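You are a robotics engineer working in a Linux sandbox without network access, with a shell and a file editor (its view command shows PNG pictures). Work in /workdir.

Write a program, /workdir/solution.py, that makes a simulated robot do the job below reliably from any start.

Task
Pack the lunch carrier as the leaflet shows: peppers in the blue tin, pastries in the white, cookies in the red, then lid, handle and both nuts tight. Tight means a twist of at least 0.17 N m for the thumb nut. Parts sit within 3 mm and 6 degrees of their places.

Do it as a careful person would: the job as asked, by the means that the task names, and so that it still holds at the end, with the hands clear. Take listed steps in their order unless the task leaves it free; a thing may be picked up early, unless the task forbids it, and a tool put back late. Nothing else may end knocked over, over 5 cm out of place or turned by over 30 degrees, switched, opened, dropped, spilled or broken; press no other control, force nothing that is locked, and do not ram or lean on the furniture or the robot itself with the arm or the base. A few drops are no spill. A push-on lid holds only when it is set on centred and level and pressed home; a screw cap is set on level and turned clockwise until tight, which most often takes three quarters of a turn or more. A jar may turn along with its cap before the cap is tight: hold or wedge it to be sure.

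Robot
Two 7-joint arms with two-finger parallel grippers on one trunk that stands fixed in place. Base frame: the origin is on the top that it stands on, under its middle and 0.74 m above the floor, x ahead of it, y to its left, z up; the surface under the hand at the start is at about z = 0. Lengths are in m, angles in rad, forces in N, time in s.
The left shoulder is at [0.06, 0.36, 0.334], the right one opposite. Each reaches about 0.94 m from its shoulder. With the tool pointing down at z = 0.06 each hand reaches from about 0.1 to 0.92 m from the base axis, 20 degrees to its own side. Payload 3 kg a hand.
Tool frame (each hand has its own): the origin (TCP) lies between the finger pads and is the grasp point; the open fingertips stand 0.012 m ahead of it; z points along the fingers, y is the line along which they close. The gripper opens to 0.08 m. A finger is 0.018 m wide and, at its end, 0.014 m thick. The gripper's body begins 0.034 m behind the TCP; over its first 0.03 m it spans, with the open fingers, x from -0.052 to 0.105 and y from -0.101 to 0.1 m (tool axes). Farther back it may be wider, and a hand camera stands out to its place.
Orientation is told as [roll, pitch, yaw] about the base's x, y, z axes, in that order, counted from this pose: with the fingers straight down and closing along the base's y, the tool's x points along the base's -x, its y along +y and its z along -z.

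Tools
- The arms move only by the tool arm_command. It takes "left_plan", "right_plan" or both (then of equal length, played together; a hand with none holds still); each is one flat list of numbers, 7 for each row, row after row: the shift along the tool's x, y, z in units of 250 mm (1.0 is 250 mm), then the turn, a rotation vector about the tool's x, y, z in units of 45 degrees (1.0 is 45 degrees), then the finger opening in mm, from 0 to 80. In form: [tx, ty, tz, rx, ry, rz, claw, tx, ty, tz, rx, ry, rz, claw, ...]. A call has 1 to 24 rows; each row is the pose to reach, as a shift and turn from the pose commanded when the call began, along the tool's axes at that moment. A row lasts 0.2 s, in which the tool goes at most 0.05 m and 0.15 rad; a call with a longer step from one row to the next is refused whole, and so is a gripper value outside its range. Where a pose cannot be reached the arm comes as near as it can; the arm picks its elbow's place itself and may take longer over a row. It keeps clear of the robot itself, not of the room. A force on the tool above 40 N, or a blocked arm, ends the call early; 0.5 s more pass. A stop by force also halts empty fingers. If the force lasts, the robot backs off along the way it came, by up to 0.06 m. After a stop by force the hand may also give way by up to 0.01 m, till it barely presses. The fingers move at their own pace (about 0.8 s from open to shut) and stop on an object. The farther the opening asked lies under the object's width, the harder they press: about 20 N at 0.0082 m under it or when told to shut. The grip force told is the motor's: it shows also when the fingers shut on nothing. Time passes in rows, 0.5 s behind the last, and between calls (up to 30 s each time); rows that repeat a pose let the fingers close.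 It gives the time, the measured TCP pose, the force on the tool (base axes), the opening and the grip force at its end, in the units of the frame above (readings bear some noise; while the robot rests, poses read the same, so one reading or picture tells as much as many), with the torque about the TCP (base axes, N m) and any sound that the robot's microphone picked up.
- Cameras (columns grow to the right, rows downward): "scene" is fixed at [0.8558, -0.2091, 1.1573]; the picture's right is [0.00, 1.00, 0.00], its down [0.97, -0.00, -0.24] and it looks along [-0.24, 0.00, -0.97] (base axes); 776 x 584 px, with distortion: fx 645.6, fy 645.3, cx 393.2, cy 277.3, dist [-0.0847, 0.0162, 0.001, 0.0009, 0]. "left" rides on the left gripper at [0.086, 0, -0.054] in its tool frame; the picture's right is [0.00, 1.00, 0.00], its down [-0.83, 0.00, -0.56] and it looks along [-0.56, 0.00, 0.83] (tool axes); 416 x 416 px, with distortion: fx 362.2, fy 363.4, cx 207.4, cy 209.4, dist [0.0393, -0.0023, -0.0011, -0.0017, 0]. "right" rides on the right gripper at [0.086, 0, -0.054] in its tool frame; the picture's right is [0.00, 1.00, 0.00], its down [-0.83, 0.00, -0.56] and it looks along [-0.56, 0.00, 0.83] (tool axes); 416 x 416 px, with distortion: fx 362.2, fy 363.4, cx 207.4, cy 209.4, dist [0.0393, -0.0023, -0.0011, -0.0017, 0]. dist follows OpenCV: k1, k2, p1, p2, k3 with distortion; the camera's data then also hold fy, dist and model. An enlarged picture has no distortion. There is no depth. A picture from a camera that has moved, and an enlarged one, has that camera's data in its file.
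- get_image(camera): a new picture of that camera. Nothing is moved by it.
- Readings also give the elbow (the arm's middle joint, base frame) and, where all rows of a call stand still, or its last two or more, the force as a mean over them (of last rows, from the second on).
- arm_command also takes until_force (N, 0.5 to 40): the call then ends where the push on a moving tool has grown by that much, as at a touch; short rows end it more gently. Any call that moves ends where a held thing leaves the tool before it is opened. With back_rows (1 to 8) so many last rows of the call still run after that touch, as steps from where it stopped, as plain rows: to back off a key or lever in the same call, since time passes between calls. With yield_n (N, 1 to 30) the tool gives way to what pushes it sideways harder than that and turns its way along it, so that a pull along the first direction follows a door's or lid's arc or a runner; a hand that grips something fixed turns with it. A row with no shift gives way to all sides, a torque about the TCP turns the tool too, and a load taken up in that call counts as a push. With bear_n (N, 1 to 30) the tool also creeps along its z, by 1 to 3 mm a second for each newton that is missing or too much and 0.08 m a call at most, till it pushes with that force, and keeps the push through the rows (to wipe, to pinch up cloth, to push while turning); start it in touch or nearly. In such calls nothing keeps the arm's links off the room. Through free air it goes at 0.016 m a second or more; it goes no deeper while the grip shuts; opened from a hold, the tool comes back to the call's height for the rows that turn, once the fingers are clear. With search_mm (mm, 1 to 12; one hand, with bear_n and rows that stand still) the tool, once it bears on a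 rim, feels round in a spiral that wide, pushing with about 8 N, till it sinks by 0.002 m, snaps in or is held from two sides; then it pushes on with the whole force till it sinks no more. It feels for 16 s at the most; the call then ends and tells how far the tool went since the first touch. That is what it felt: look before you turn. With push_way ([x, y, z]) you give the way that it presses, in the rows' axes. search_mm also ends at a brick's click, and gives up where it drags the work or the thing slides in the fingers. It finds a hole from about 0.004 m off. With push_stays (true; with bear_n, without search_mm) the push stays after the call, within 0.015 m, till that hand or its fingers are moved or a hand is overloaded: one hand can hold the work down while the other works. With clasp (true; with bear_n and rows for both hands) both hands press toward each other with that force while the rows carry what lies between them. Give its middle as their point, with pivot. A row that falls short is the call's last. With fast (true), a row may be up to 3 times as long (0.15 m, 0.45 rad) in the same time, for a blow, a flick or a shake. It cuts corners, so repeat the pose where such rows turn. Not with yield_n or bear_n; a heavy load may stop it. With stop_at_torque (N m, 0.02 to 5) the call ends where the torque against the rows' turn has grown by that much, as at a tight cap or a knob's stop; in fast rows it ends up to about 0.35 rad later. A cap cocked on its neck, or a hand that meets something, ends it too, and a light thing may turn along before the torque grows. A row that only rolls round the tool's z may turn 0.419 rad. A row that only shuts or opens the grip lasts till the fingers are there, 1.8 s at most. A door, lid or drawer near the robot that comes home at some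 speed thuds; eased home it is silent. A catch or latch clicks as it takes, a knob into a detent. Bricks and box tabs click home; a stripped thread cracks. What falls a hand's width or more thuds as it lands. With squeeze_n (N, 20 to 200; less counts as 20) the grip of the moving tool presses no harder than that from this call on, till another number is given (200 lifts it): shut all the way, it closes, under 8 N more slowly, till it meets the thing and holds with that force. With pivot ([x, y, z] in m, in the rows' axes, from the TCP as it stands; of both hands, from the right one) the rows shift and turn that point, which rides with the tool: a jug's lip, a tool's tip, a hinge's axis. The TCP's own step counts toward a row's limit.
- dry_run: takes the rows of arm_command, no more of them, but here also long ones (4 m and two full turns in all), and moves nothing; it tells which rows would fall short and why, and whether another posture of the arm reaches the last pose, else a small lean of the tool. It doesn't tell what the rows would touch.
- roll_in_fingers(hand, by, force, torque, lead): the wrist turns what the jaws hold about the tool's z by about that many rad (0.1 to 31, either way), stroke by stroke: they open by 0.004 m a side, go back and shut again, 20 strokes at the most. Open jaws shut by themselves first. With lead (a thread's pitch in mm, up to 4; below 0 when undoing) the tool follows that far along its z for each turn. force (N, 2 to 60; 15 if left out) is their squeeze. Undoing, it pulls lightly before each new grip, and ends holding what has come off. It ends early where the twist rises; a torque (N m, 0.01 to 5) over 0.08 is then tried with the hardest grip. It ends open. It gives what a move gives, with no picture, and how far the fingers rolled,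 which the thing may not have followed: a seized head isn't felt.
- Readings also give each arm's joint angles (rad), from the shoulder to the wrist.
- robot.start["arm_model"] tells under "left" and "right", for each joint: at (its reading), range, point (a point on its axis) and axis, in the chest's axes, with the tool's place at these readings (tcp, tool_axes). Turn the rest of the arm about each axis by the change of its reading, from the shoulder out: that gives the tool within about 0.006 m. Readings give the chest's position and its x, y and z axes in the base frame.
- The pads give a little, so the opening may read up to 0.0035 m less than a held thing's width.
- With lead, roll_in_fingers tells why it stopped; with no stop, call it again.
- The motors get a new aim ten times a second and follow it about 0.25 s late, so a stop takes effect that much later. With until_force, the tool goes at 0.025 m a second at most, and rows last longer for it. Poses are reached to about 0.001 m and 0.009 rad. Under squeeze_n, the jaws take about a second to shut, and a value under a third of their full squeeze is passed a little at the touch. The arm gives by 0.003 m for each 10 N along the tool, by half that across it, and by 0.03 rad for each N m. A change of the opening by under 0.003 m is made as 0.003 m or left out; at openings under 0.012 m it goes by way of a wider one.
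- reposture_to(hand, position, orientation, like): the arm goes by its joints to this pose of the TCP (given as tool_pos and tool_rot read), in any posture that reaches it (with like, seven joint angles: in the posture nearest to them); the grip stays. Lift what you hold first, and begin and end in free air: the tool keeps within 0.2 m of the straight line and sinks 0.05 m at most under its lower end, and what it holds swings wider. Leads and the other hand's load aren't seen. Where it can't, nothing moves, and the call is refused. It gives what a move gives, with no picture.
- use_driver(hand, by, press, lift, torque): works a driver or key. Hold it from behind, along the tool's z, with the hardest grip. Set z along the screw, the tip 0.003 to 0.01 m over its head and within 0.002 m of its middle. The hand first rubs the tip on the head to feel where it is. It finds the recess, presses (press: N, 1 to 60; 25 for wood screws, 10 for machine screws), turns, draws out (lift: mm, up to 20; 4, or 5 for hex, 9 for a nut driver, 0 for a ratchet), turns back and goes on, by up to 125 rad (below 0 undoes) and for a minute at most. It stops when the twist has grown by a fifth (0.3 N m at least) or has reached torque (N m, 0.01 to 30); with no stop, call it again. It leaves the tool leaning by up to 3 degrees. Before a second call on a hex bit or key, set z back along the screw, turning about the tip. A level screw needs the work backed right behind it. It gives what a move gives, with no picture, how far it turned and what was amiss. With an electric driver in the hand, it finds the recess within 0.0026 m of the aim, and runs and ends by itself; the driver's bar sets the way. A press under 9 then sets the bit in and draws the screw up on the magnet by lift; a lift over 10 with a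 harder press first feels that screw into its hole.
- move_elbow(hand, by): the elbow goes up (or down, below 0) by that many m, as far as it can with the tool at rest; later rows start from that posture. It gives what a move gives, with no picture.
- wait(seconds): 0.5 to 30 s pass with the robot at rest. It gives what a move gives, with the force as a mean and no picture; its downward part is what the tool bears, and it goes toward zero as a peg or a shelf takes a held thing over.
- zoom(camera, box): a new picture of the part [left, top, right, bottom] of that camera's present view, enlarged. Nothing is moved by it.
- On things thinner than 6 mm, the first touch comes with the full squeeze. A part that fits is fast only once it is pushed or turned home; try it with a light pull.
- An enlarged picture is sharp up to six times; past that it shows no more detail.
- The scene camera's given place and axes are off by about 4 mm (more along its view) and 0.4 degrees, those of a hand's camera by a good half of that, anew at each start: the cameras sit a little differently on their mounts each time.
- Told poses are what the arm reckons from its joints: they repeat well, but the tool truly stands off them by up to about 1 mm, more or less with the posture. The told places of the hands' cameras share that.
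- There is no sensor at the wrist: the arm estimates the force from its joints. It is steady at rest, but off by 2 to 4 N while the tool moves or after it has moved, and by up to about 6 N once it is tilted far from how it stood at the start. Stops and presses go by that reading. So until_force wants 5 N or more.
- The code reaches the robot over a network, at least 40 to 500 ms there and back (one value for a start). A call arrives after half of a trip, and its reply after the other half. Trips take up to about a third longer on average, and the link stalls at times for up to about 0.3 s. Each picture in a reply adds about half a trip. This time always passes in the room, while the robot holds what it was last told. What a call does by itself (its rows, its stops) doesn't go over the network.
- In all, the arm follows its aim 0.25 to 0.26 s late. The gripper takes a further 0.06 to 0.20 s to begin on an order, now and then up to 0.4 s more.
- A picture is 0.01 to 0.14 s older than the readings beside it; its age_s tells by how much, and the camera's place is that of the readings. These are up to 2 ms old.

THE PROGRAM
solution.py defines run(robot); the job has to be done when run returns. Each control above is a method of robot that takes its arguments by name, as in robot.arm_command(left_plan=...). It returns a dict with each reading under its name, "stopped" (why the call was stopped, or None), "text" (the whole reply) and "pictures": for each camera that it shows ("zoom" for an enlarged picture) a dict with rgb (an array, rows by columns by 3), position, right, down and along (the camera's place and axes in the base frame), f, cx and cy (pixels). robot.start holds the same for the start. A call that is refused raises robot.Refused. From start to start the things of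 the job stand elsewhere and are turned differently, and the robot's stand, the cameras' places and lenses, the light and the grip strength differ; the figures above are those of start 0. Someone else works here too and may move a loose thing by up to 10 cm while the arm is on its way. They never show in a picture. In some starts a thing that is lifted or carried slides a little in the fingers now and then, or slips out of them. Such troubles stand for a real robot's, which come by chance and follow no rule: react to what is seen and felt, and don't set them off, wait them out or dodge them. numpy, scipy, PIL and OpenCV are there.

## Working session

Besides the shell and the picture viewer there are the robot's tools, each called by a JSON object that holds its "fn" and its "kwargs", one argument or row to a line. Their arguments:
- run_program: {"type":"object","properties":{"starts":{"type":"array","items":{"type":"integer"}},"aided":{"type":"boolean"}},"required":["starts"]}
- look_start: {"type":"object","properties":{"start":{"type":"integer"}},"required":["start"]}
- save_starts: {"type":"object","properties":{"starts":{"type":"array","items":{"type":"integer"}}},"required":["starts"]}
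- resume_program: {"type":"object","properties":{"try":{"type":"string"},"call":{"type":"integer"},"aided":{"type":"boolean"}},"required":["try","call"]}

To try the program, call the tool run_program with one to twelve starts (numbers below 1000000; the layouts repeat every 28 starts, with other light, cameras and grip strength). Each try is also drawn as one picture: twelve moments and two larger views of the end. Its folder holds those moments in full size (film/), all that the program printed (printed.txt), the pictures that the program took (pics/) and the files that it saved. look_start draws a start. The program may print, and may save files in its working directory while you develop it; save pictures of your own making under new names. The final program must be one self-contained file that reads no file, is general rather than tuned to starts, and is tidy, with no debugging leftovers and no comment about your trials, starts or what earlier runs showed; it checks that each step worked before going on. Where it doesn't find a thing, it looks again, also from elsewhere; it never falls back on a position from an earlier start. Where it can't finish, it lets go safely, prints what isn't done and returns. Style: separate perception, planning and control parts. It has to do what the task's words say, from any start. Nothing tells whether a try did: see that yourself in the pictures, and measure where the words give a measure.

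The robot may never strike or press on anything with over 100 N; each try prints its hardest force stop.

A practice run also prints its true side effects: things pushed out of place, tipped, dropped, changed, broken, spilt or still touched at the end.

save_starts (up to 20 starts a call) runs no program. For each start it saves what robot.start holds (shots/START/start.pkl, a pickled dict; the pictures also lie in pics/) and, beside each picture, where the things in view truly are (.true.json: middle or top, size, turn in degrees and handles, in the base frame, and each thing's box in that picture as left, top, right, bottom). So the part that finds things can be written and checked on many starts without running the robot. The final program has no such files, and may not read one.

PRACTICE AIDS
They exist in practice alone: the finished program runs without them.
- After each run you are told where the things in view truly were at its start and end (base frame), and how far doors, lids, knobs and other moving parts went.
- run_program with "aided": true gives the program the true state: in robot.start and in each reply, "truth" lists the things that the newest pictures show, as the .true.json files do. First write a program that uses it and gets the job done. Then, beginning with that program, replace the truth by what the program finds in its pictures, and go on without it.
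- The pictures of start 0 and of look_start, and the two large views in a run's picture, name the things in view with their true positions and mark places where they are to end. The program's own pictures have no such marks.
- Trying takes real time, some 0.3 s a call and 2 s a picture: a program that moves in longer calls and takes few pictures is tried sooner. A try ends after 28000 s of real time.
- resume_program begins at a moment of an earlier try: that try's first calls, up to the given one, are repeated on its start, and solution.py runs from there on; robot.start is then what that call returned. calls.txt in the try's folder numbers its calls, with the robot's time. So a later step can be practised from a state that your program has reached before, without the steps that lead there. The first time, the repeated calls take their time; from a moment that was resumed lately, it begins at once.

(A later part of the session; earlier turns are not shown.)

```bash
cd /workdir; cat src/c_find.py
```

```text
# ======================================================================================================
# Perception: finding the parts on the table
# ======================================================================================================

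PAINTS = {  # ranges of hue, in degrees, and of saturation
    'blue': (195, 265, 0.2, 1), 'red': (-20, 17, 0.4, 1), 'green': (50, 110, 0.35, 1), 'baked': (17, 52, 0.48, 1),
    'brass': (26, 65, 0.33, 1), 'wood': (5, 40, 0.3, 1), 'paper': (-30, 70, 0, 0.33),
    'teal': (55, 225, 0, 0.36), 'pale': (-90, 270, 0, 0.33), 'steel': (-90, 270, 0, 0.38),
}
PAINT_SHARE = {'green': 0.45, 'brass': 0.4, 'teal': 0.45}  # a filling, glare or things on top hide much of these
SHADED = 0.7  # the least that a colour match counts for close under the hand, whose shadow changes the colours
CELL = 2 * MM
STRAY = 0.13  # how far round a spot a fallen part is looked for
CLEAR = 0.68  # the quality of a fit that leaves no doubt
OVERHEAD = View({'rgb': np.zeros((700, 700, 3), np.uint8), 'position': 5 * Z, 'right': Y, 'down': X, 'along': -Z,
                 'f': 5000, 'cx': 350, 'cy': 350})


def has_paint(colours, paint):
    low, high, dull, vivid = PAINTS[paint]
    hue, saturation, _ = cv2.split(cv2.cvtColor(colours.astype(np.float32) / 255, cv2.COLOR_RGB2HSV))
    return ((hue - low) % 360 <= high - low) & (dull <= saturation) & (saturation <= vivid)


def paint_match(body, views, scenery=()):
    """From 0 to 1, whether the body's main piece shows in its colour, and some of each smaller one does too."""
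    blinds = blinds_of([body], -0.35 * MM) + blinds_of([other for other in scenery if other is not body])
    match = 1.0
    for number, solid in enumerate(body.shape.solids):
        if not solid.paint:
            continue
        points, hits = body.pose(solid.skin[::len(solid.skin) // 90 + 1]), []
        for view in views:
            if number:
                seen = points[view.sees(points)]
            else:
                inset = points + 0.07 * (body.pose(solid.middle) - points)
                seen = inset[view.sees(inset + unit(view.camera.p - inset) * (0.1 * solid.radius + MM), blinds)]
            if len(seen):
                hits += list(has_paint(sample(view.rgb, view.project(seen)[None]), solid.paint)[0])
        share = np.mean(hits) if hits else 0.5
        match *= 0.65 + 0.35 * min(1, share / 0.08) if number else min(1, share / PAINT_SHARE.get(solid.paint, 0.7))
    return match


def edge_support(body, views, reach=3 * MM):
    """The share of the body's contour that has an edge near it."""
    strengths = [np.zeros(1)]
    for view in views:
        points, normals = contours(view, body)
        if len(points):
            span = max(2.0, reach * view.scale(body.centre))
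            offsets, peaks = edge_peaks(view, view.project(points), normals, span)
            strengths.append((peaks * np.exp(-0.5 * (offsets / span) ** 2)).max(1))
    return np.concatenate(strengths).mean()


def lug_support(tin, views, scenery=()):
    """The share of the contour of a tin's lugs that lies on an edge. Only they tell how the tin is turned."""
    strengths = [np.zeros(10)]
    for view in views:
        points, normals = contours(view, tin, blinds_of(scenery))
        on_lug = tin.shape.solids[0].distance(tin.pose.inverse()(points)) > 2 * MM
        if on_lug.any():
            span = max(1.2, 0.6 * MM * view.scale(tin.centre))
            offsets, peaks = edge_peaks(view, view.project(points[on_lug]), normals[on_lug], 2.5 * span)
            strengths.append((peaks * np.exp(-0.5 * (offsets / span) ** 2)).max(1))
    return np.concatenate(strengths).mean()


def turned_right(body, views, scenery=()):
    return body.kind not in TIN_HEIGHT or lug_support(body, views, scenery) > 0.25


def shows(body, views, scenery=(), least_paint=0.0, least=PRESENT):
    """Whether a fitted body is really there, by its edges and its colours."""
    return body.quality * max(least_paint, paint_match(body, views, scenery)) > least


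def edge_field(tones):
    """Each pixel's edge, as its strength and twice the angle of its normal."""
    slope = (cv2.Sobel(tones, -1, 0, 1) + 1j * cv2.Sobel(tones, -1, 1, 0)) / 4 / (tones[..., :1] + 50)
    square = (slope ** 2).sum(2)
    return square / (np.abs(square) + 0.11 ** 2)


def edge_phases(normals):
    return (normals[:, 1] + 1j * normals[:, 0]) ** 2


class Chart:
    """What some views show in level planes, on one grid."""

    def __init__(self, views):
        self.views = views
        seen = np.vstack([view.on_plane(view.size * [(0, 0), (0, 1), (1, 0), (1, 1)], 0)[:, :2] for view in views])
        low, high = np.maximum(seen.min(0), REACH_LOW), np.minimum(seen.max(0), REACH_HIGH)
        self.grid = np.stack(np.mgrid[low[0]:high[0]:CELL, low[1]:high[1]:CELL], -1)
        self.layers = {}

    def layer(self, z):
        """Each cell's edge, and its colour in each view."""
        z = round(z / (4 * MM)) * 4 * MM
        if z not in self.layers:
            points = np.c_[self.grid.reshape(-1, 2), np.full(self.grid[..., 0].size, z)]
            edges, count, colours = 0j, 0.0, []
            for view in self.views:
                pixels = view.project(points).reshape(self.grid.shape)
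                free = sample(view.free_area, pixels) > 0
                edges, count = edges + free * edge_field(sample(view.tones, pixels)), count + free
                colours.append((sample(view.rgb, pixels), free))
            self.layers[z] = (edges / np.maximum(count, 1.3)).astype(np.complex64), colours
        return self.layers[z]

    def response(self, body):
        """How well the outline of a body that stands at the origin matches, for each shift of it."""
        points, normals = contours(OVERHEAD, body)
        height = np.median(points[:, 2])
        level = np.abs(points[:, 2] - height) < 18 * MM
        phases = edge_phases(normals[level])
        weights = 1 / np.maximum((np.abs(phases[:, None] - phases) < 0.8).mean(1), 0.15)  # rare directions tell most
        cells = np.round(points[level, :2] / CELL).astype(int)
        half = np.abs(cells).max()
        kernel = np.zeros((2 * half + 1,) * 2, np.complex64)
        np.add.at(kernel, tuple((cells + half).T), phases * weights / weights.sum())
        edges = self.layer(height)[0]
        return sum(cv2.filter2D(part(edges), -1, part(kernel), borderType=cv2.BORDER_CONSTANT) for part in (np.real, np.imag))

    def painted(self, body):
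        """The cells round which the body's main colour shows."""
        solid = body.shape.solids[0]
        colours = self.layer(np.median(contours(OVERHEAD, body)[0][:, 2]))[1]
        shown = np.any([has_paint(colour, solid.paint) & free for colour, free in colours], axis=0)
        return cv2.blur(shown.astype(np.float32), (int(1.5 * min(solid.radius, 0.06) / CELL),) * 2) > 0.12

    def spots(self, sketches, count, known=()):
        """The best places at which one of the sketches matches, each with the sketches' order of merit there."""
        responses = np.array([self.response(sketch) for sketch in sketches])
        best = responses.max(0)
        peaks = np.argwhere((best == cv2.dilate(best, np.ones((15, 15)))) & (best > 0.1) & self.painted(sketches[0]))
        spots = [(np.r_[self.grid[peak], 0], np.argsort(-responses[(slice(None), *peak)]))
                 for peak in sorted(map(tuple, peaks), key=lambda peak: -best[peak])]
        middle = sketches[0].centre
        free = (spot for spot in spots if all(body.distance(middle + spot[0])[0] > 0 for body in known))
        return list(itertools.islice(free, count))


def rest_height(body, mats):
    """How far the body must rise to rest on the table and the mats."""
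    points = np.vstack([body.skin, body.pose(circle(body.shape.foot, 0))])
    ground = np.zeros(len(points))
    for mat in mats:
        ground[mat.distance(np.c_[points[:, :2], np.full(len(points), MAT_TOP / 2 * MM)]) < 0] = MAT_TOP * MM
    return (ground - points[:, 2]).max()


def mat_edge(body, mats):
    """The direction of a mat's edge that the body may have tipped over; None if there is no such edge."""
    for mat in mats:
        local = mat.pose.inverse()(body.centre)
        beyond = np.abs(local[:2]) - mat.shape.solids[0].points.max(0)[:2]
        if 0 < beyond.max() < body.shape.radius:
            return np.cross(Z, mat.pose.R[:, beyond.argmax()] * np.sign(local[beyond.argmax()]))
    return None


def at_rest(body, mats):
    """The body as it would lie at its place: upright things stand flat, or tip over a mat's edge."""
    def dropped(rotation):
        trial = body.at(Pose(body.centre - rotation @ body.shape.centre, rotation))
        return trial.at(trial.pose.raised(rest_height(trial, mats)))

    if body.fallen:
        level = unit(np.cross(Z, body.pose.R[:, 2]))
        return dropped(turn(level, FALLEN_TILT.get(body.kind, np.pi / 2) - body.pose.tilt) @ body.pose.R)
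    upright, edge = shortest_turn(body.pose.R[:, 2], Z) @ body.pose.R, mat_edge(body, mats)
    leans = [np.eye(3)] if edge is None else [turn(edge, angle) for angle in np.arange(0, 40, 1.5) * DEG]
    return min((dropped(lean @ upright) for lean in leans), key=lambda trial: trial.centre[2])


def refit(body, views, mats, scenery=(), reach=6 * MM, least_paint=0.0):
    """The body, fitted to the views as a thing that lies on the table or, with `mats` None, as high and as tilted
    as it is. Its quality covers edges and colours."""
    for span in (reach, 2.5 * MM):
        body = body.at(body.pose) if mats is None else at_rest(body, mats)
        flat = body.pose.tilt < 0.5 * DEG and mat_edge(body, mats or ()) is None
        sway = 0.02 if flat else min(8, 3 * MM / body.shape.radius / DEG)
        fit([body], views, [belief((20, 20, 0.05 + sway / 6), (sway, sway, 20))], span, scenery)
    body.quality *= max(least_paint, paint_match(body, views, scenery))
    return body


def fit_placed(part, base, views, scenery):
    """Fit a part that should sit in its place, along with what it sits on.

    The shadow in a tin can draw a free fit off, so food counts as flat unless it matches clearly better at a slant.
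    """
    flat = [part.at(part.pose), base.at(base.pose)]
    fit_well([part, base], views, [LOOSE, STANDING], 3.5 * MM, scenery)
    if part.kind in FOODS:
        fit_well(flat, views, [LYING, STANDING], 3.5 * MM, scenery)
        if flat[0].quality > 0.8 * part.quality:
            return flat
    return part, base


def attitudes(kind):
    """The ways in which a part may lie on the table."""
    def spun(first, last, step, tipped=np.eye(3)):
        return [turn(Z, yaw * DEG) @ tipped for yaw in np.arange(first, last, step)]

    if kind in FIXTURES:
        return spun(-14, 15, 2)
    if kind == 'pepper':
        return spun(0, 1, 1) + spun(0, 360, 30, turn(Y, FALLEN_TILT[kind]))
    if kind == 'nut':
        return spun(0, 1, 1) + spun(0, 180, 20, turn(Y, FALLEN_TILT[kind]))
    if kind == 'handle':
        return spun(0, 180, 5) + spun(0, 360, 5, turn(X, FALLEN_TILT[kind]))
    return spun(0, 180, 7.5) if kind == 'frame' else spun(0, 1, 1)


def seeing(views, body):
    return [view for view in views if view.sees(body.skin[::25]).mean() > (0.1 if body.kind in FIXTURES else 0.5)]


def likeness(body, views):
    return edge_support(body, views) * paint_match(body, views)


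def doubted(body, views):
    """A nut seldom lies on its side, and all its rings then match any one straight edge. Its outline has to bear it out."""
    if body.kind == 'nut' and body.fallen:
        bare = Body(body.kind, body.pose, shape=replace(body.shape, edges=[]))
        body.quality *= 0.75 * min(1, edge_support(bare, views, MM) / 0.7) ** 2
    return body


def settle(guess, views, mats):
    """Fit a guess; then, with its middle known, try the other ways in which it may lie there."""
    body = refit(guess, views, mats)
    if body.kind in TIN_HEIGHT:
        rivals = [body.at(body.pose.spun(angle)) for angle in np.arange(0, 180, 2) * DEG]
        return refit(max(rivals, key=lambda rival: lug_support(rival, views)), views, mats, reach=2.5 * MM)
    rivals = [body.at(Pose(body.centre - rotation @ body.shape.centre, rotation)) for rotation in attitudes(body.kind)]
    rivals = sorted(rivals, key=lambda rival: -likeness(rival, views))[:3] if len(rivals) > 1 else []
    fitted = [body] + [refit(rival, views, mats) for rival in rivals]
    return max((doubted(body, views) for body in fitted), key=lambda body: body.quality)


def candidates(chart, kind, count, mats, known):
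    """Fitted guesses of where things of a kind lie."""
    sketches = [Body(kind, Pose(-rotation @ SHAPES[kind].centre, rotation)) for rotation in attitudes(kind)]
    raised = MAT_TOP / 2 * MM if mats else 0
    sketches = [sketch.at(sketch.pose.raised(rest_height(sketch, []) + raised)) for sketch in sketches]
    oblong = kind in (*FIXTURES, 'handle')  # these match at many places along any straight edge
    shortlist = []
    for shift, order in chart.spots(sketches, 40 if oblong else 3 * count + 3, known):
        guesses = [sketches[k].at(sketches[k].pose.shifted(shift)) for k in order[:2 if oblong else None]]
        views = seeing(chart.views, guesses[0])
        doubtful = min((mat.distance(shift)[0] for mat in mats), default=0) > 20 * MM  # it may be a pattern on the floor
        if len(views) > doubtful and paint_match(guesses[0], views) > 0.25:
            for guess in guesses:
                guess.quality = likeness(guess, views)
            shortlist.append((sorted(guesses, key=lambda guess: -guess.quality), views))
    shortlist.sort(key=lambda entry: -entry[0][0].quality)
    return [max((refit(guess, views, mats) for guess in guesses), key=lambda body: body.quality) if oblong
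            else settle(guesses[0], views, mats) for guesses, views in shortlist[:count + 3]]


def overlap(a, b):
    return min(a.distance(b.centre)[0], b.distance(a.centre)[0]) < 0 or np.linalg.norm(a.centre - b.centre) < 20 * MM


def find(views, wanted, mats=(), known=(), phantoms=()):
    """Bodies for the wanted kinds, each given with its count. Where guesses compete, the better one wins."""
    chart, found = Chart(views), []
    guesses = [(body, count) for kind, count in wanted.items() if count
               for body in candidates(chart, kind, count, mats, known)]
    for body, count in sorted(guesses, key=lambda guess: -guess[0].quality):
        rivals = (*known, *found, *(other for other in phantoms if other.kind == body.kind))
        free = not any(overlap(body, other) for other in rivals)
        if free and body.quality > PRESENT and sum(other.kind == body.kind for other in found) < count:
            found.append(body)
    return found


def find_leaflet(views, mats):
    """The leaflet, or None. Its foot is a straight edge that no mat accounts for; slid along that, its ends are found."""
    def merit(guess):
        clear = all(mat.distance(guess.skin).min() > 8 * MM for mat in mats)
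        return clear and likeness(guess, views)

    sketches = [Body('leaflet', Pose(R=rotation)) for rotation in attitudes('leaflet')]
    guesses = [Body('leaflet', sketches[order[0]].pose.shifted(shift)) for shift, order in Chart(views).spots(sketches, 80)]
    if not any(map(merit, guesses)):
        return None
    foot = refit(max(guesses, key=merit), views, ())
    slid = [foot.at(foot.pose @ Pose(Y * shift)) for shift in np.arange(-0.3, 0.3, 4 * MM)]
    found = refit(max(slid, key=merit), views, ())
    return found if found.quality > PRESENT else None


def find_again(views, part, whole):
    """The pose of a part of the carrier, wherever the whole of it has been moved to; None if it is not seen."""
    sketches = [Pose(Z * part.pose.p[2], rotation) for rotation in attitudes('frame')]
    guesses = []
    for shift, _ in Chart(views).spots([part.at(sketches[0])], 5):
        placed = [whole.at(sketch.shifted(shift)) for sketch in sketches]
        showing = seeing(views, part.at(placed[0].pose))
        if showing and paint_match(part.at(placed[0].pose), showing) > 0.25:
            guess = max(placed, key=lambda body: edge_support(body, showing))
            for reach in (6 * MM, 2.5 * MM):
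                fit([guess], showing, [RESTING], reach)
            guesses.append((guess.quality * paint_match(part.at(guess.pose), showing), guess.pose))
    quality, pose = max(guesses, key=lambda entry: entry[0], default=(0, None))
    return pose if quality > PRESENT else None


def slants(kind):
    """Rotations that come near to any way in which a part may come to rest after a fall, but for a round part's spin."""
    if kind == 'handle':
        angles = itertools.product(np.arange(0, 180, 7.5), (0, -12, 12), (0, -30, 30, -62, 62, -94, 94))
        return Rotation.from_euler('ZYX', list(angles), degrees=True).as_matrix()
    step = 9 * MM / min(SHAPES[kind].radius, TIN_OUTSIDE * MM)
    tilts = np.arange(0, (40 if kind == 'lid' else 95) * DEG + step / 2, step)
    return [turn(Z, yaw) @ turn(Y, tilt) for tilt in tilts
            for yaw in np.linspace(0, 2 * np.pi, int(2 * np.pi * abs(np.sin(tilt)) / step) + 1, endpoint=False)]


def lodgings(views, kind, spot, others):
    """The points near a spot at which a part may rest on the table or on other things, and where its colour shows."""
    shape, step = SHAPES[kind], np.clip(SHAPES[kind].radius / 4, 4 * MM, 8 * MM)
    span = np.arange(-STRAY, STRAY, step)
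    points = corners((spot[0] + span) / MM, (spot[1] + span) / MM, np.arange(6, 200, step / MM))
    size = min(shape.radius, 40 * MM)
    low, high = (Terrain(others, margin).under(points) for margin in (2 * MM, size))
    points = points[(low + 4 * MM < points[:, 2]) & (points[:, 2] < high + 1.5 * size)]
    for other in others:
        points = points[np.linalg.norm(points - other.centre, axis=1) > 20 * MM * (other.kind == kind)]
    colours, sights = np.zeros((2, len(points)))
    for view in views:
        painted = has_paint(view.rgb, shape.solids[0].paint).astype(np.float32)
        painted = cv2.blur(painted, (int(size * view.scale(spot)),) * 2)
        seen = view.sees(points, blinds_of(others, -3 * MM))
        colours += seen * np.concatenate([sample(painted, part[None])[0] for part in
                                          np.array_split(view.project(points), len(points) // 30000 + 1)])
        sights += seen
    return points[colours > (0.2 if kind == 'handle' else 0.45) * np.maximum(sights, 1)]


def rough_matches(views, kind, centres):
    """Guesses of a part with its middle at one of some points, at the slants where its outline matches best."""
    shape, middle, guesses = SHAPES[kind], np.median(centres, axis=0), []
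    if kind in TIN_HEIGHT:
        shape = replace(shape, solids=shape.solids[:1], edges=shape.edges[:1], round=True)
    fields = [edge_field(view.tones) * view.free_area for view in views]
    fields = [cv2.GaussianBlur(np.dstack([field.real, field.imag]), (0, 0), min(shape.radius / 8, 3 * MM) * view.scale(middle))
              for field, view in zip(fields, views)]
    for rotation in slants(kind):
        sketch, scores = Body(kind, Pose(middle - rotation @ shape.centre, rotation), shape=shape), 0.0
        for view, field in zip(views, fields):
            points, normals = (part[::len(part) // 50 + 1] for part in contours(view, sketch, whole=True))
            pixels = view.project((points + (centres - middle)[:, None]).reshape(-1, 3)).reshape(len(centres), -1, 2)
            scores += (sample(field, pixels) @ (1, 1j) / edge_phases(normals)).real.mean(1)
        guesses += [(scores[k], sketch.at(sketch.pose.shifted(centres[k] - middle))) for k in np.argsort(-scores)[:3]]
    kept = []
    for _, guess in sorted(guesses, key=lambda entry: -entry[0]):
        if len(kept) < 24 and sum(np.linalg.norm(guess.centre - body.centre) < shape.radius for body in kept) < 12:
            kept.append(guess)
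    return kept


def find_astray(views, kind, spot, others):
    """A part that has come to rest near a spot, at any slant and on anything; None if there is none."""
    centres, found = lodgings(views, kind, spot, others), []
    for body in rough_matches(views, kind, centres[::len(centres) // 6000 + 1]) if len(centres) else ():
        for reach in (7 * MM, 2.5 * MM):
            fit([body], views, [LOOSE], reach, others)
        shown, whole = (sum(len(contours(view, body, blinds_of(others), whole)[0]) for view in views) for whole in (False, True))
        body.quality *= paint_match(body, views, others) * min(1, shown / whole / 0.6)
        if body.pose.tilt < 105 * DEG and not any(overlap(body, other) for other in others if other.kind == kind):
            found.append(body)
    best = max(found, key=lambda body: body.quality * (1 - 0.1 * body.pose.tilt), default=None)
    if best and kind in TIN_HEIGHT:
        spins = [Body(kind, best.pose.spun(angle)) for angle in np.arange(0, 180, 2) * DEG]
        best = refit(max(spins, key=lambda tin: lug_support(tin, views, others)), views, None, others, 2.5 * MM)
    return best if best and best.quality > CERTAIN else None


class Table:
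    """What is known of the things on the table. The carrier is its frame, followed by what has been packed."""

    def __init__(self):
        self.fixtures, self.loose, self.carrier = [], [], []
        self.phantoms = []  # parts that were thought to be seen, but weren't there at a closer look

    @property
    def mats(self):
        return [body for body in self.fixtures if body.kind in MATS]

    @property
    def frame(self):
        return self.carrier[0]

    @property
    def top(self):
        """The topmost tin of the carrier, or its bare frame."""
        return [body for body in self.carrier if body is self.frame or body.kind in TIN_HEIGHT][-1]

    def bodies(self, but=None):
        return [body for body in self.fixtures + self.loose + self.carrier if body is not but]

    def whole(self, part, but=None):
        """The carrier without its food, as one body with the pose of one of its parts."""
        return united(part, *(body for body in self.carrier if body.kind not in FOODS and body not in (part, but)))

    def lodges(self, body):
        """Whether a loose part rests on other things, and not just on the table."""
        resting = at_rest(body, self.mats)
        propped = body.centre[2] > resting.centre[2] + 8 * MM or body.pose.gap(resting.pose)[1] > 14 * DEG
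        return propped or np.linalg.norm((body.centre - self.frame.centre)[:2]) < TIN_OUTSIDE * MM

    def lacks(self, kind):
        return sum(body.kind == kind for body in self.loose + self.carrier) < PARTS[kind]

    def accounts_for(self, kind):
        """Whether each part of a kind is either packed or clearly seen on the table."""
        lying = [body for body in self.loose if body.quality > CERTAIN and not self.lodges(body)]
        return sum(body.kind == kind for body in lying + self.carrier) >= PARTS[kind]

    def follow(self, part, pose):
        """Slide and turn the carrier on the table, so that one of its parts comes to the pose."""
        rotation = turn(Z, wrap(pose.yaw - part.pose.yaw, np.pi))
        change = Pose((pose.p - rotation @ part.pose.p) * (1, 1, 0), rotation)
        for body in self.carrier:
            body.pose = change @ body.pose

    def locate_fixtures(self, views):
        """Find the mats and the leaflet, unless they are known. Returns whether all of them are."""
        if len(self.fixtures) < len(FIXTURES):
            self.fixtures = find(views, dict.fromkeys(MATS, 1))
            self.fixtures += filter(None, [find_leaflet(views, self.mats)])
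        return len(self.fixtures) == len(FIXTURES)

    def locate_carrier(self, views):
        """Find the carrier. Returns whether it was found."""
        top = self.top if self.carrier else Body('frame', Pose())
        pose = find_again(views, top, self.whole(top))
        if pose and self.carrier:
            self.follow(top, pose)
        elif pose:
            self.carrier = [top.at(pose.levelled(0))]
        return bool(pose)

    def locate_part(self, views, kind, spot, but=None):
        """A part near a spot, other than the known ones: flat on the table, unless it clearly matches better at a slant."""
        others = self.bodies(but)
        lying = next(iter(find(views, {kind: 1}, self.mats, [body for body in others if body not in self.mats])), None)
        if lying and lying.quality > CLEAR:
            return lying
        astray = find_astray(views, kind, spot, others)
        return astray if astray and (not lying or astray.quality > 1.2 * lying.quality and self.lodges(astray)) else lying

    def locate_parts(self, views):
        """Find the parts that lie on the table. Returns whether all parts are accounted for."""
        lodged = [body for body in self.loose if self.lodges(body)]
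        wanted = {kind: count - sum(body.kind == kind for body in self.carrier + lodged) for kind, count in PARTS.items()}
        known = self.carrier + lodged + [body for body in self.fixtures if body.kind == 'leaflet']
        self.loose = lodged + find(views, wanted, self.mats, known, self.phantoms)
        return len(self.loose) - len(lodged) == sum(wanted.values())
```

```bash
cd /workdir; cat src/a_geometry.py
```

```text
"""Pack the lunch carrier in the order that its leaflet shows.

The file has five parts: geometry (poses and the shapes of the parts and of the hand), perception
(pictures to poses), planning (poses to grips), control (grips to arm commands) and the job itself.
Lengths are in metres and angles in radians; the tables of shapes are written in millimetres.
"""
import contextlib
import itertools
from dataclasses import dataclass, replace
from functools import cached_property, lru_cache, partial

import cv2
import numpy as np
from scipy.linalg import block_diag
from scipy.spatial import ConvexHull
from scipy.spatial.transform import Rotation

# ======================================================================================================
# Geometry
# ======================================================================================================

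MM = 0.001
DEG = np.pi / 180
X, Y, Z = np.eye(3)
DOWN = np.diag([-1.0, 1.0, -1.0])  # the tool's axes with the fingers straight down


def turn(axis, angle=1.0):
    return Rotation.from_rotvec(np.asarray(axis, float) * angle).as_matrix()


def turn_vector(rotation):
    return Rotation.from_matrix(rotation).as_rotvec()


def unit(vector):
    return vector / np.maximum(np.linalg.norm(vector, axis=-1, keepdims=True), 1e-12)


def wrap(angle, period=2 * np.pi):
    return (angle + period / 2) % period - period / 2


def bearing(vector):
    return float(np.arctan2(vector[1], vector[0]))


def angle_between(a, b):
    return float(np.arccos(np.clip(unit(a) @ unit(b), -1, 1)))


def angle_about(axis, a, b):
    """The angle from direction a to direction b, both across the axis."""
    return float(np.arctan2(axis @ np.cross(a, b), a @ b))


def shortest_turn(a, b):
    """The rotation that takes direction a to direction b."""
    axis = np.cross(a, b)
    return turn(unit(axis) if np.linalg.norm(axis) > 1e-9 else X, angle_between(a, b))


class Pose:
    """A rigid placement: position p and rotation R."""

    def __init__(self, p=(0.0, 0.0, 0.0), R=None):
        self.p = np.array(p, float)
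        self.R = np.eye(3) if R is None else np.array(R, float)

    def __matmul__(self, other):
        return Pose(self.p + self.R @ other.p, self.R @ other.R)

    def __call__(self, points):
        return np.asarray(points) @ self.R.T + self.p

    def inverse(self):
        return Pose(-self.R.T @ self.p, self.R.T)

    def shifted(self, shift):
        return Pose(self.p + shift, self.R)

    def raised(self, height):
        return self.shifted(Z * height)

    def turned(self, rotation):
        return Pose(self.p, rotation @ self.R)

    def spun(self, angle):
        """Turned about its own z."""
        return Pose(self.p, self.R @ turn(Z, angle))

    def toward(self, other, share):
        swing = turn_vector(self.R.T @ other.R)
        return Pose(self.p + share * (other.p - self.p), self.R @ turn(swing, share))

    def gap(self, other):
        """Distance and angle to another pose."""
        return np.linalg.norm(other.p - self.p), np.linalg.norm(turn_vector(self.R.T @ other.R))

    def levelled(self, z):
        """Standing flat at a height."""
        return Pose((*self.p[:2], z), turn(Z, self.yaw))

    @property
    def yaw(self):
        return float(np.arctan2(self.R[1, 0] - self.R[0, 1], self.R[0, 0] + self.R[1, 1]))

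    @property
    def tilt(self):
        return angle_between(self.R[:, 2], Z)


def circle(radius, z, x=0.0, count=48):
    a = np.linspace(0, 2 * np.pi, count, endpoint=False)
    return np.c_[x + radius * np.cos(a), radius * np.sin(a), np.full(count, float(z))] * MM


class Solid:
    """A convex piece. With a floor it is a cup, open at its top: what lies inside is seen through the opening."""

    def __init__(self, points, coarse=None, floor=None, drawn=True, paint=None):
        self.points, self.coarse = points, points if coarse is None else coarse
        self.planes = np.unique(ConvexHull(self.coarse).equations.round(5), axis=0)
        self.middle = (self.points.min(0) + self.points.max(0)) / 2
        self.radius = np.linalg.norm(self.points - self.middle, axis=1).max()
        self.floor, self.drawn, self.paint = floor, drawn, paint

    def moved(self, pose):
        floor = None if self.floor is None else self.floor + pose.p[2] / MM
        return Solid(pose(self.points), pose(self.coarse), floor, self.drawn, self.paint)

    def distance(self, points):
        """A lower bound of each point's distance from the piece; negative inside."""
        return (points @ self.planes[:, :3].T + self.planes[:, 3]).max(1)

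    @cached_property
    def skin(self):
        """Points all over the surface; of a cup, round the inside of its rim too and not over its opening."""
        spacing = 4 * MM if self.radius < 0.15 else 12 * MM
        spans = [np.linspace(a, b, int((b - a) / spacing) + 2) for a, b in zip(self.points.min(0), self.points.max(0))]
        grid = np.stack(np.meshgrid(*spans), -1).reshape(-1, 3)
        heights = grid @ self.planes[:, :3].T + self.planes[:, 3]
        depth = heights.max(1, keepdims=True)
        points = (grid - depth * self.planes[heights.argmax(1), :3])[np.abs(depth[:, 0]) < spacing / 2]
        points = np.vstack([points, self.points[::1 + len(self.points) // 100]])
        if self.floor is not None:
            rim = circle(TIN_INSIDE, self.points[:, 2].max() / MM, count=120)
            points = np.vstack([points[np.hypot(points[:, 0], points[:, 1]) > TIN_INSIDE * MM], rim])
        return points

    def hides(self, points, eye, margin):
        """Which points are hidden from the eye by the piece, grown by the margin."""
        rays = unit(eye - points)
        near = np.linalg.norm(np.cross(self.middle - points, rays), axis=1) < self.radius + abs(margin)
        hidden = np.zeros(len(points), bool)
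        if near.any():
            height = points[near] @ self.planes[:, :3].T + self.planes[:, 3] - margin
            rate = rays[near] @ self.planes[:, :3].T
            reach = -height / np.where(np.abs(rate) < 1e-9, 1e-9, rate)
            enter = np.where(rate < -1e-9, reach, 0.0).max(1)
            exits = np.where(rate >= -1e-9, reach, np.inf)
            leave = np.minimum(exits.min(1), np.linalg.norm(eye - points[near], axis=1))
            through = enter < leave
            if self.floor is not None:
                by_the_top = self.planes[exits.argmin(1), 2] > 0.99
                rim = points[near] + rays[near] * leave[:, None]
                in_opening = np.hypot(rim[:, 0], rim[:, 1]) < TIN_INSIDE * MM
                through &= ~(by_the_top & in_opening & (np.hypot(points[near, 0], points[near, 1]) < TIN_OUTSIDE * MM))
            hidden[near] = through
        return hidden


def lathe(profile, x=0.0, **options):
    """A convex solid of revolution from (radius, z) pairs."""
    facets = 32 if max(r for r, _ in profile) > 40 else 16
    return Solid(np.vstack([circle(r, z, x, 64) for r, z in profile]),
                 np.vstack([circle(r, z, x, facets) for r, z in profile]), **options)


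def corners(xs, ys, zs):
    return np.array(list(itertools.product(xs, ys, zs)), float) * MM


def ring(radius, z, x=0.0):
    """A round edge as points and their tangents."""
    points = circle(radius, z, x, int(np.clip(radius * 2.5, 16, 72)))
    return points, unit(np.roll(points, -1, 0) - np.roll(points, 1, 0))


def line(start, end, count):
    start, end = np.array(start) * MM, np.array(end) * MM
    shares = (np.arange(count)[:, None] + 0.5) / count
    return start + shares * (end - start), np.tile(unit(end - start), (count, 1))


@dataclass
class Shape:
    """What a part looks like: convex pieces, whose outlines show, and sharp edges."""
    solids: list
    edges: list
    centre: np.ndarray
    radius: float
    round: bool = True
    foot: float = 0.0  # the radius, in millimetres, of a base that is not drawn

    @cached_property
    def skin(self):
        return np.vstack([solid.skin for solid in self.solids])


ROD_X, ROD_TOP = 70.0, 165.0
TIN_OUTSIDE, TIN_INSIDE, TIN_FOOT, TIN_FLOOR, DIVIDER_TOP = 57.0, 54.6, 6.0, 6.0, 15.0
TIN_HEIGHT = {'blue tin': 56.0, 'white tin': 44.0, 'red tin': 36.0}
LUG_TOP, LUG_BOTTOM = 10.0, 16.0  # below the tin's rim
MAT_TOP = 8.0
SIDES = (-1, 1)


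def tin_shape(height, crossed, paint):
    solids = [lathe([(TIN_OUTSIDE, TIN_FOOT), (TIN_OUTSIDE, height - 0.2)], floor=TIN_FLOOR, paint=paint),
              Solid(corners((-1.4, 1.4), (-53, 53), (TIN_FLOOR, DIVIDER_TOP)), drawn=False)]
    if crossed:
        solids.append(Solid(corners((-53, 53), (-1.4, 1.4), (TIN_FLOOR, DIVIDER_TOP)), drawn=False))
    edges = [ring(TIN_OUTSIDE, height - 0.2)]
    for side in SIDES:
        solids.append(lathe([(9, height - LUG_BOTTOM), (9, height - LUG_TOP)], side * ROD_X))
        edges += [ring(radius, height - LUG_TOP, side * ROD_X) for radius in (3.8, 8.8)]
    return Shape(solids, edges, np.array([0, 0, height - 10]) * MM, 80 * MM, round=False, foot=53)


def frame_shape():
    solids = [lathe([(57, 0), (57, 9.3)], floor=4.3, paint='pale')]
    for side in SIDES:
        solids.append(Solid(corners((side * 56, side * 79.5), (-8.75, 8.75), (0, 4))))
        solids.append(lathe([(3, 8), (3, ROD_TOP - 1.5), (2, ROD_TOP)], side * ROD_X))
    return Shape(solids, [ring(57, 9.3)], np.array([0, 0, 75]) * MM, 115 * MM, round=False)


def lid_shape():
    solids = [lathe([(57, 6.3), (57, 8.3), (40, 12.4), (12, 14.3)], paint='red'),
              lathe([(13, 17.3), (13, 25.8), (12.6, 26.3)], paint='steel')]
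    return Shape(solids, [ring(12.8, 26.2)], np.array([0, 0, 12]) * MM, 58 * MM, foot=53)


def handle_shape():
    grip = np.vstack([circle(r, x, count=16) for r, x in ((6, -25.7), (7.75, -13), (7.75, 13), (6, 25.7))])
    solids = [Solid(corners((-63.5, 63.5), (-10, 10), (0, 3.8)), paint='steel'),
              Solid(grip @ turn(Y, np.pi / 2).T + Z * 36.2 * MM, paint='wood')]
    edges = []
    for side in SIDES:
        solids.append(lathe([(9, 0), (9, 3.8)], side * ROD_X))
        solids.append(lathe([(2, 4), (2, 32)], side * 34))
        edges.append(ring(3.7, 3.8, side * ROD_X))
    return Shape(solids, edges, np.array([0, 0, 14]) * MM, 80 * MM, round=False)


def round_shape(profiles, paints, edges=()):
    solids = [lathe(profile, paint=paint) for profile, paint in zip(profiles, paints)]
    top = max(z for profile in profiles for _, z in profile)
    radius = max(np.hypot(r, z - top / 2) for profile in profiles for r, z in profile)
    return Shape(solids, [ring(r, z) for r, z in edges], Z * top / 2 * MM, radius * MM)


def mat_shape(depth, width):
    solid = Solid(corners((-depth / 2, depth / 2), (-width / 2, width / 2), (0, MAT_TOP)), paint='teal')
    return Shape([solid], [], solid.middle, solid.radius, round=False)


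def leaflet_shape():
    """A sheet that leans back on its stand, with the origin at the middle of its foot."""
    stand = Solid(np.vstack([corners((0, -200), (-211, 211), (0,)), corners((-150,), (-211, 211), (260,))]),
                  drawn=False, paint='paper')
    edges = [line((0, -211, 0), (0, 211, 0), 50)] + [line((0, 211 * side, 0), (-86, 211 * side, 150), 25) for side in SIDES]
    return Shape([stand], edges, np.array([-25, 0, 20]) * MM, stand.radius, round=False)


SHAPES = {
    'frame': frame_shape(),
    'lid': lid_shape(),
    'handle': handle_shape(),
    'blue tin': tin_shape(TIN_HEIGHT['blue tin'], True, 'blue'),
    'white tin': tin_shape(TIN_HEIGHT['white tin'], False, 'pale'),
    'red tin': tin_shape(TIN_HEIGHT['red tin'], True, 'red'),
    'pepper': round_shape([[(11, 0), (18.2, 6), (19.6, 27), (15.75, 37)], [(13.6, 37), (12, 40), (4, 41.4)]],
                          ['green', 'red']),
    'pastry': round_shape([[(20.7, 0), (22.8, 2), (24.4, 6), (24.5, 17.5), (23.3, 19.8), (18, 21.2)]], ['baked']),
    'cookie': round_shape([[(14, 0), (17.8, 2.2), (19.85, 4.3), (19.85, 10.7), (16, 16), (6, 19.3)], [(4.5, 19), (4, 21), (1, 22)]],
                          ['baked', None]),
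    'nut': round_shape([[(12.3, 0), (12.3, 12)]], ['brass'], [(12.2, 12), (3.2, 12)]),
    'food mat': mat_shape(300, 330),
    'tin mat': mat_shape(300, 370),
    'leaflet': leaflet_shape(),
}
MATS = ('food mat', 'tin mat')
FIXTURES = (*MATS, 'leaflet')
FOODS = ('pepper', 'pastry', 'cookie')
FALLEN_TILT = {'pepper': 86 * DEG, 'nut': 90 * DEG, 'handle': 94 * DEG}  # how the parts that can fall over come to lie
PARTS = {'blue tin': 1, 'pepper': 4, 'white tin': 1, 'pastry': 2, 'red tin': 1, 'cookie': 4, 'lid': 1, 'handle': 1, 'nut': 2}


@dataclass(eq=False)
class Body:
    """A part at a pose."""
    kind: str
    pose: Pose
    quality: float = 0.0
    shape: Shape = None

    def __post_init__(self):
        self.shape = self.shape or SHAPES[self.kind]

    @property
    def centre(self):
        return self.pose(self.shape.centre)

    @property
    def skin(self):
        return self.pose(self.shape.skin)

    @property
    def fallen(self):
        return self.pose.tilt > 50 * DEG

    def distance(self, points):
        local = self.pose.inverse()(np.atleast_2d(points))
        return np.min([solid.distance(local) for solid in self.shape.solids], axis=0)

    def at(self, pose):
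        return Body(self.kind, pose, self.quality, self.shape)


def united(first, *others):
    """Bodies that stand on one another, as one body with the pose of the first."""
    pieces = [(body.shape, first.pose.inverse() @ body.pose) for body in (first, *others)]
    solids = [solid.moved(pose) for shape, pose in pieces for solid in shape.solids]
    edges = [(pose(points), tangents @ pose.R.T) for shape, pose in pieces for points, tangents in shape.edges]
    return Body(first.kind, first.pose, shape=replace(first.shape, solids=solids, edges=edges))


REACH_LOW, REACH_HIGH = np.array([0.1, -0.85]), np.array([0.85, 0.65])  # the part of the table that is searched


class Terrain:
    """The height of whatever stands on the table, with each thing widened by a margin."""
    LOW, HIGH = REACH_LOW - 0.15, REACH_HIGH + 0.15

    def __init__(self, bodies, margin):
        self.step = np.clip(margin / 3, 0.7 * MM, 4 * MM)
        self.heights = np.zeros(((self.HIGH - self.LOW) / self.step).astype(int), np.float32)
        for body in bodies:
            for solid in body.shape.solids:
                self.add(solid, body.pose, margin)

    def cells(self, points):
        return np.clip(((points[:, :2] - self.LOW) / self.step).round().astype(int), 0, np.array(self.heights.shape) - 1)

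    def add(self, solid, pose, margin):
        points = pose(solid.points)
        first, last = self.cells(np.array([points.min(0) - margin, points.max(0) + margin]))
        window = np.s_[first[0]:last[0] + 1, first[1]:last[1] + 1]
        places = np.stack(np.mgrid[window], -1) * self.step + self.LOW - pose.p[:2]
        normals = solid.planes[:, :3] @ pose.R.T
        slack = margin * np.hypot(normals[:, 0], normals[:, 1]) - solid.planes[:, 3] - places @ normals[:, :2].T
        upper = normals[:, 2] > -1e-4
        top = (slack[..., upper] / np.maximum(normals[upper, 2], 1e-4)).min(-1)
        covered = top >= (slack[..., ~upper] / normals[~upper, 2]).max(-1)
        if solid.floor is not None:
            top[np.linalg.norm(places, axis=-1) < TIN_INSIDE * MM - margin] = solid.floor * MM
        self.heights[window] = np.maximum(self.heights[window], np.where(covered, top + pose.p[2], 0))

    def under(self, points):
        return self.heights[tuple(self.cells(points).T)]

    def gap(self, points):
        """How far the points may sink before one of them touches; below zero, how far they must rise."""
        return float((points[:, 2] - self.under(points)).min())

    def cost(self, points):
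        """A charge for points that come near, where their place is known only roughly."""
        gap = self.gap(points)
        return np.inf if gap < 0 else max(0.0, 10 - gap / (3 * MM))


# The hand in its tool frame: z along the fingers, y along their travel.
FINGER_TIP = 12 * MM
CAMERA_AT = np.array([86, 0, -54]) * MM
CAMERA_TILT = np.arctan2(0.563, 0.8264)
CAMERA = Pose(CAMERA_AT, turn(Y, -CAMERA_TILT) @ turn(Z, np.pi / 2))  # columns: right, down, along
FINGER = [Solid(corners((-9, 9), (0, 14.5), (12, -6))),
          Solid(np.vstack([corners((-9.5, 9.5), (4, 15.5), (-5,)), corners((-10.5, 10.5), (8, 22), (-16,)),
                           corners((-10.5, 10.5), (10, 27.5), (-26, -34))]))]
CAMERA_HOUSING = Solid(CAMERA(corners((-14, 14), (-14, 14), (-27, -1))))
HAND = [
    Solid(np.vstack([corners((-19, 19), (-102, 102), (-34,)), corners((-21, 21), (-102, 102), (-106,)),
                     corners((-32, 32), (-18, 18), (-92, -106))])),
    Solid(corners((-53, -28), (-17, 17), (-41, -78))),
    Solid(np.vstack([corners((28,), (-6, 6), (-85, -98)), corners((90,), (-6, 6), (-60, -73))])),
    lathe([(45, -106), (45, -165), (52, -190), (52, -290)]),
    Solid(corners((-26, 26), (-102, 102), (-106, -148))),
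    CAMERA_HOUSING,
]


def hand_pieces(tool, opening):
    """The hand's convex pieces, each with its pose."""
    places = [tool @ Pose(side * opening / 2 * Y, np.diag([side, side, 1.0])) for side in SIDES]
    return list(itertools.product(FINGER, places)) + [(piece, tool) for piece in HAND]


@lru_cache(maxsize=32)
def hand_skin(opening):
    """Points all over the hand, in its tool frame."""
    return np.vstack([pose(piece.skin) for piece, pose in hand_pieces(Pose(), opening)])


UPPER_ARM, FOREARM, ELBOW_OFFSET = 316 * MM, 384 * MM, 82.5 * MM  # the elbow stands off the axes of both links
WRIST_BACK, WRIST_OFFSET = 207 * MM, 88 * MM  # the forearm's end: behind the TCP, and off the tool's axis
JOINT_RANGES = np.array([  # the parts that are used: the elbow and the wrist are never stretched out straight
    (-2.83, 1.35), (-1.69, 1.69), (-2.83, 2.83), (0.85, 3.0), (-1.9, 1.9), (0.08, 3.09), (-3.6, 2.03)])
JOINT_EASE = np.array([0.3, 0.3, 0.3, 0.2, 0.3, 0.3, 0.3])  # how far from its ends a joint is at ease
EASY_REACH = 0.69  # from the shoulder to the forearm's end
WRIST_MIDDLE = JOINT_RANGES[6].mean()
FOREARM_BULGE = np.array([  # the forearm bulges toward the robot's middle: back from its end, and sideways
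    (0, 0), (0, 40), (0, 82), (80, 70), (160, 50), (240, 25)]) * MM
LINK_BALL = np.vstack([circle(55 * np.sin(a), -55 * np.cos(a), count=24) for a in np.linspace(0.1, np.pi / 2, 6)])


def corner(side, other, opposite):
    """A triangle's angle between two of its sides."""
    return np.arccos(np.clip((side ** 2 + other ** 2 - opposite ** 2) / (2 * side * other), -1, 1))


class Posture:
    """An arm with its tool at a pose and its elbow up. The left arm (sign 1) is the mirror image of the right one."""

    def __init__(self, shoulder, sign, tool):
        axis, back = tool.R[:, 2], tool(-Z * WRIST_BACK)
        upper, lower = np.hypot([UPPER_ARM, FOREARM], ELBOW_OFFSET)
        offset, forearm = np.zeros(3), unit(back - shoulder)
        for share in (1, 1, 0.7, 0.7, 0.7, 0.7):
            offset = unit(offset + share * (unit(forearm - forearm @ axis * axis) - offset))
            span = back - WRIST_OFFSET * offset - shoulder
            length, ahead = np.linalg.norm(span), unit(span * (1, 1, 0))
            slope = np.arcsin(span[2] / length)
            rise = slope + corner(length, upper, lower) + np.arctan(ELBOW_OFFSET / UPPER_ARM)
            fall = slope - corner(length, lower, upper) - np.arctan(ELBOW_OFFSET / FOREARM)
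            forearm = np.cos(fall) * ahead + np.sin(fall) * Z
        self.tool, self.shoulder, self.wrist, self.forearm = tool, shoulder, shoulder + span, forearm
        self.upper_arm = np.cos(rise) * ahead + np.sin(rise) * Z
        self.elbow = shoulder + UPPER_ARM * self.upper_arm + ELBOW_OFFSET * (np.sin(rise) * ahead - np.cos(rise) * Z)
        self.elbow_axis, wrist_axis = np.array([-ahead[1], ahead[0], 0]), np.cross(offset, axis)
        self.forearm_ends = [(self.wrist, -sign * wrist_axis)]
        if forearm @ axis > np.cos(0.4):  # a nearly straight wrist may also stay on the shoulder's side
            self.forearm_ends.append((back - WRIST_OFFSET * unit(ahead - ahead @ axis * axis), -sign * self.elbow_axis))
        twist = sign * angle_about(forearm, wrist_axis, self.elbow_axis)
        roll = sign * angle_about(axis, -tool.R[:, 0], offset)
        self.joints = np.array([-sign * bearing(ahead), np.pi / 2 - rise, 0, rise - fall, twist,
                                np.arctan2(forearm @ offset, forearm @ axis), WRIST_MIDDLE + wrap(roll - WRIST_MIDDLE)])

    @property
    def skin(self):
        """Points on the underside of the links. The more the hand leans, the lower they may hang."""
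        middles = [self.shoulder + np.outer(np.linspace(0.3, 1, 5) * UPPER_ARM, self.upper_arm),
                   self.elbow + np.outer((-55 * MM, 0, 55 * MM), self.elbow_axis),
                   self.wrist - np.outer(np.linspace(0.1, 1, 7) * FOREARM, self.forearm),
                   *(end + FOREARM_BULGE @ (-self.forearm, sideways) for end, sideways in self.forearm_ends)]
        return (np.vstack(middles)[:, None] + LINK_BALL).reshape(-1, 3) - Z * 30 * MM * np.hypot(*self.tool.R[:2, 2])

    @property
    def eased(self):
        """The tool's pose, drawn toward the shoulder if the arm has to stretch for it."""
        span = self.wrist - self.shoulder
        return self.tool.shifted(-unit(span * (1, 1, 0)) * max(0.0, np.linalg.norm(span) - EASY_REACH))

    @property
    def strain(self):
        """A charge, comparable to seconds, for joints near their ends and for reaching in front of the other shoulder."""
        slack = np.minimum(self.joints - JOINT_RANGES[:, 0], JOINT_RANGES[:, 1] - self.joints)
        across = max(0.0, -np.sign(self.shoulder[1]) * self.tool.p[1] - 0.27)
        return np.inf if slack.min() < 0 else 30 * np.maximum(0, JOINT_EASE - slack).sum() + 250 * across
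```

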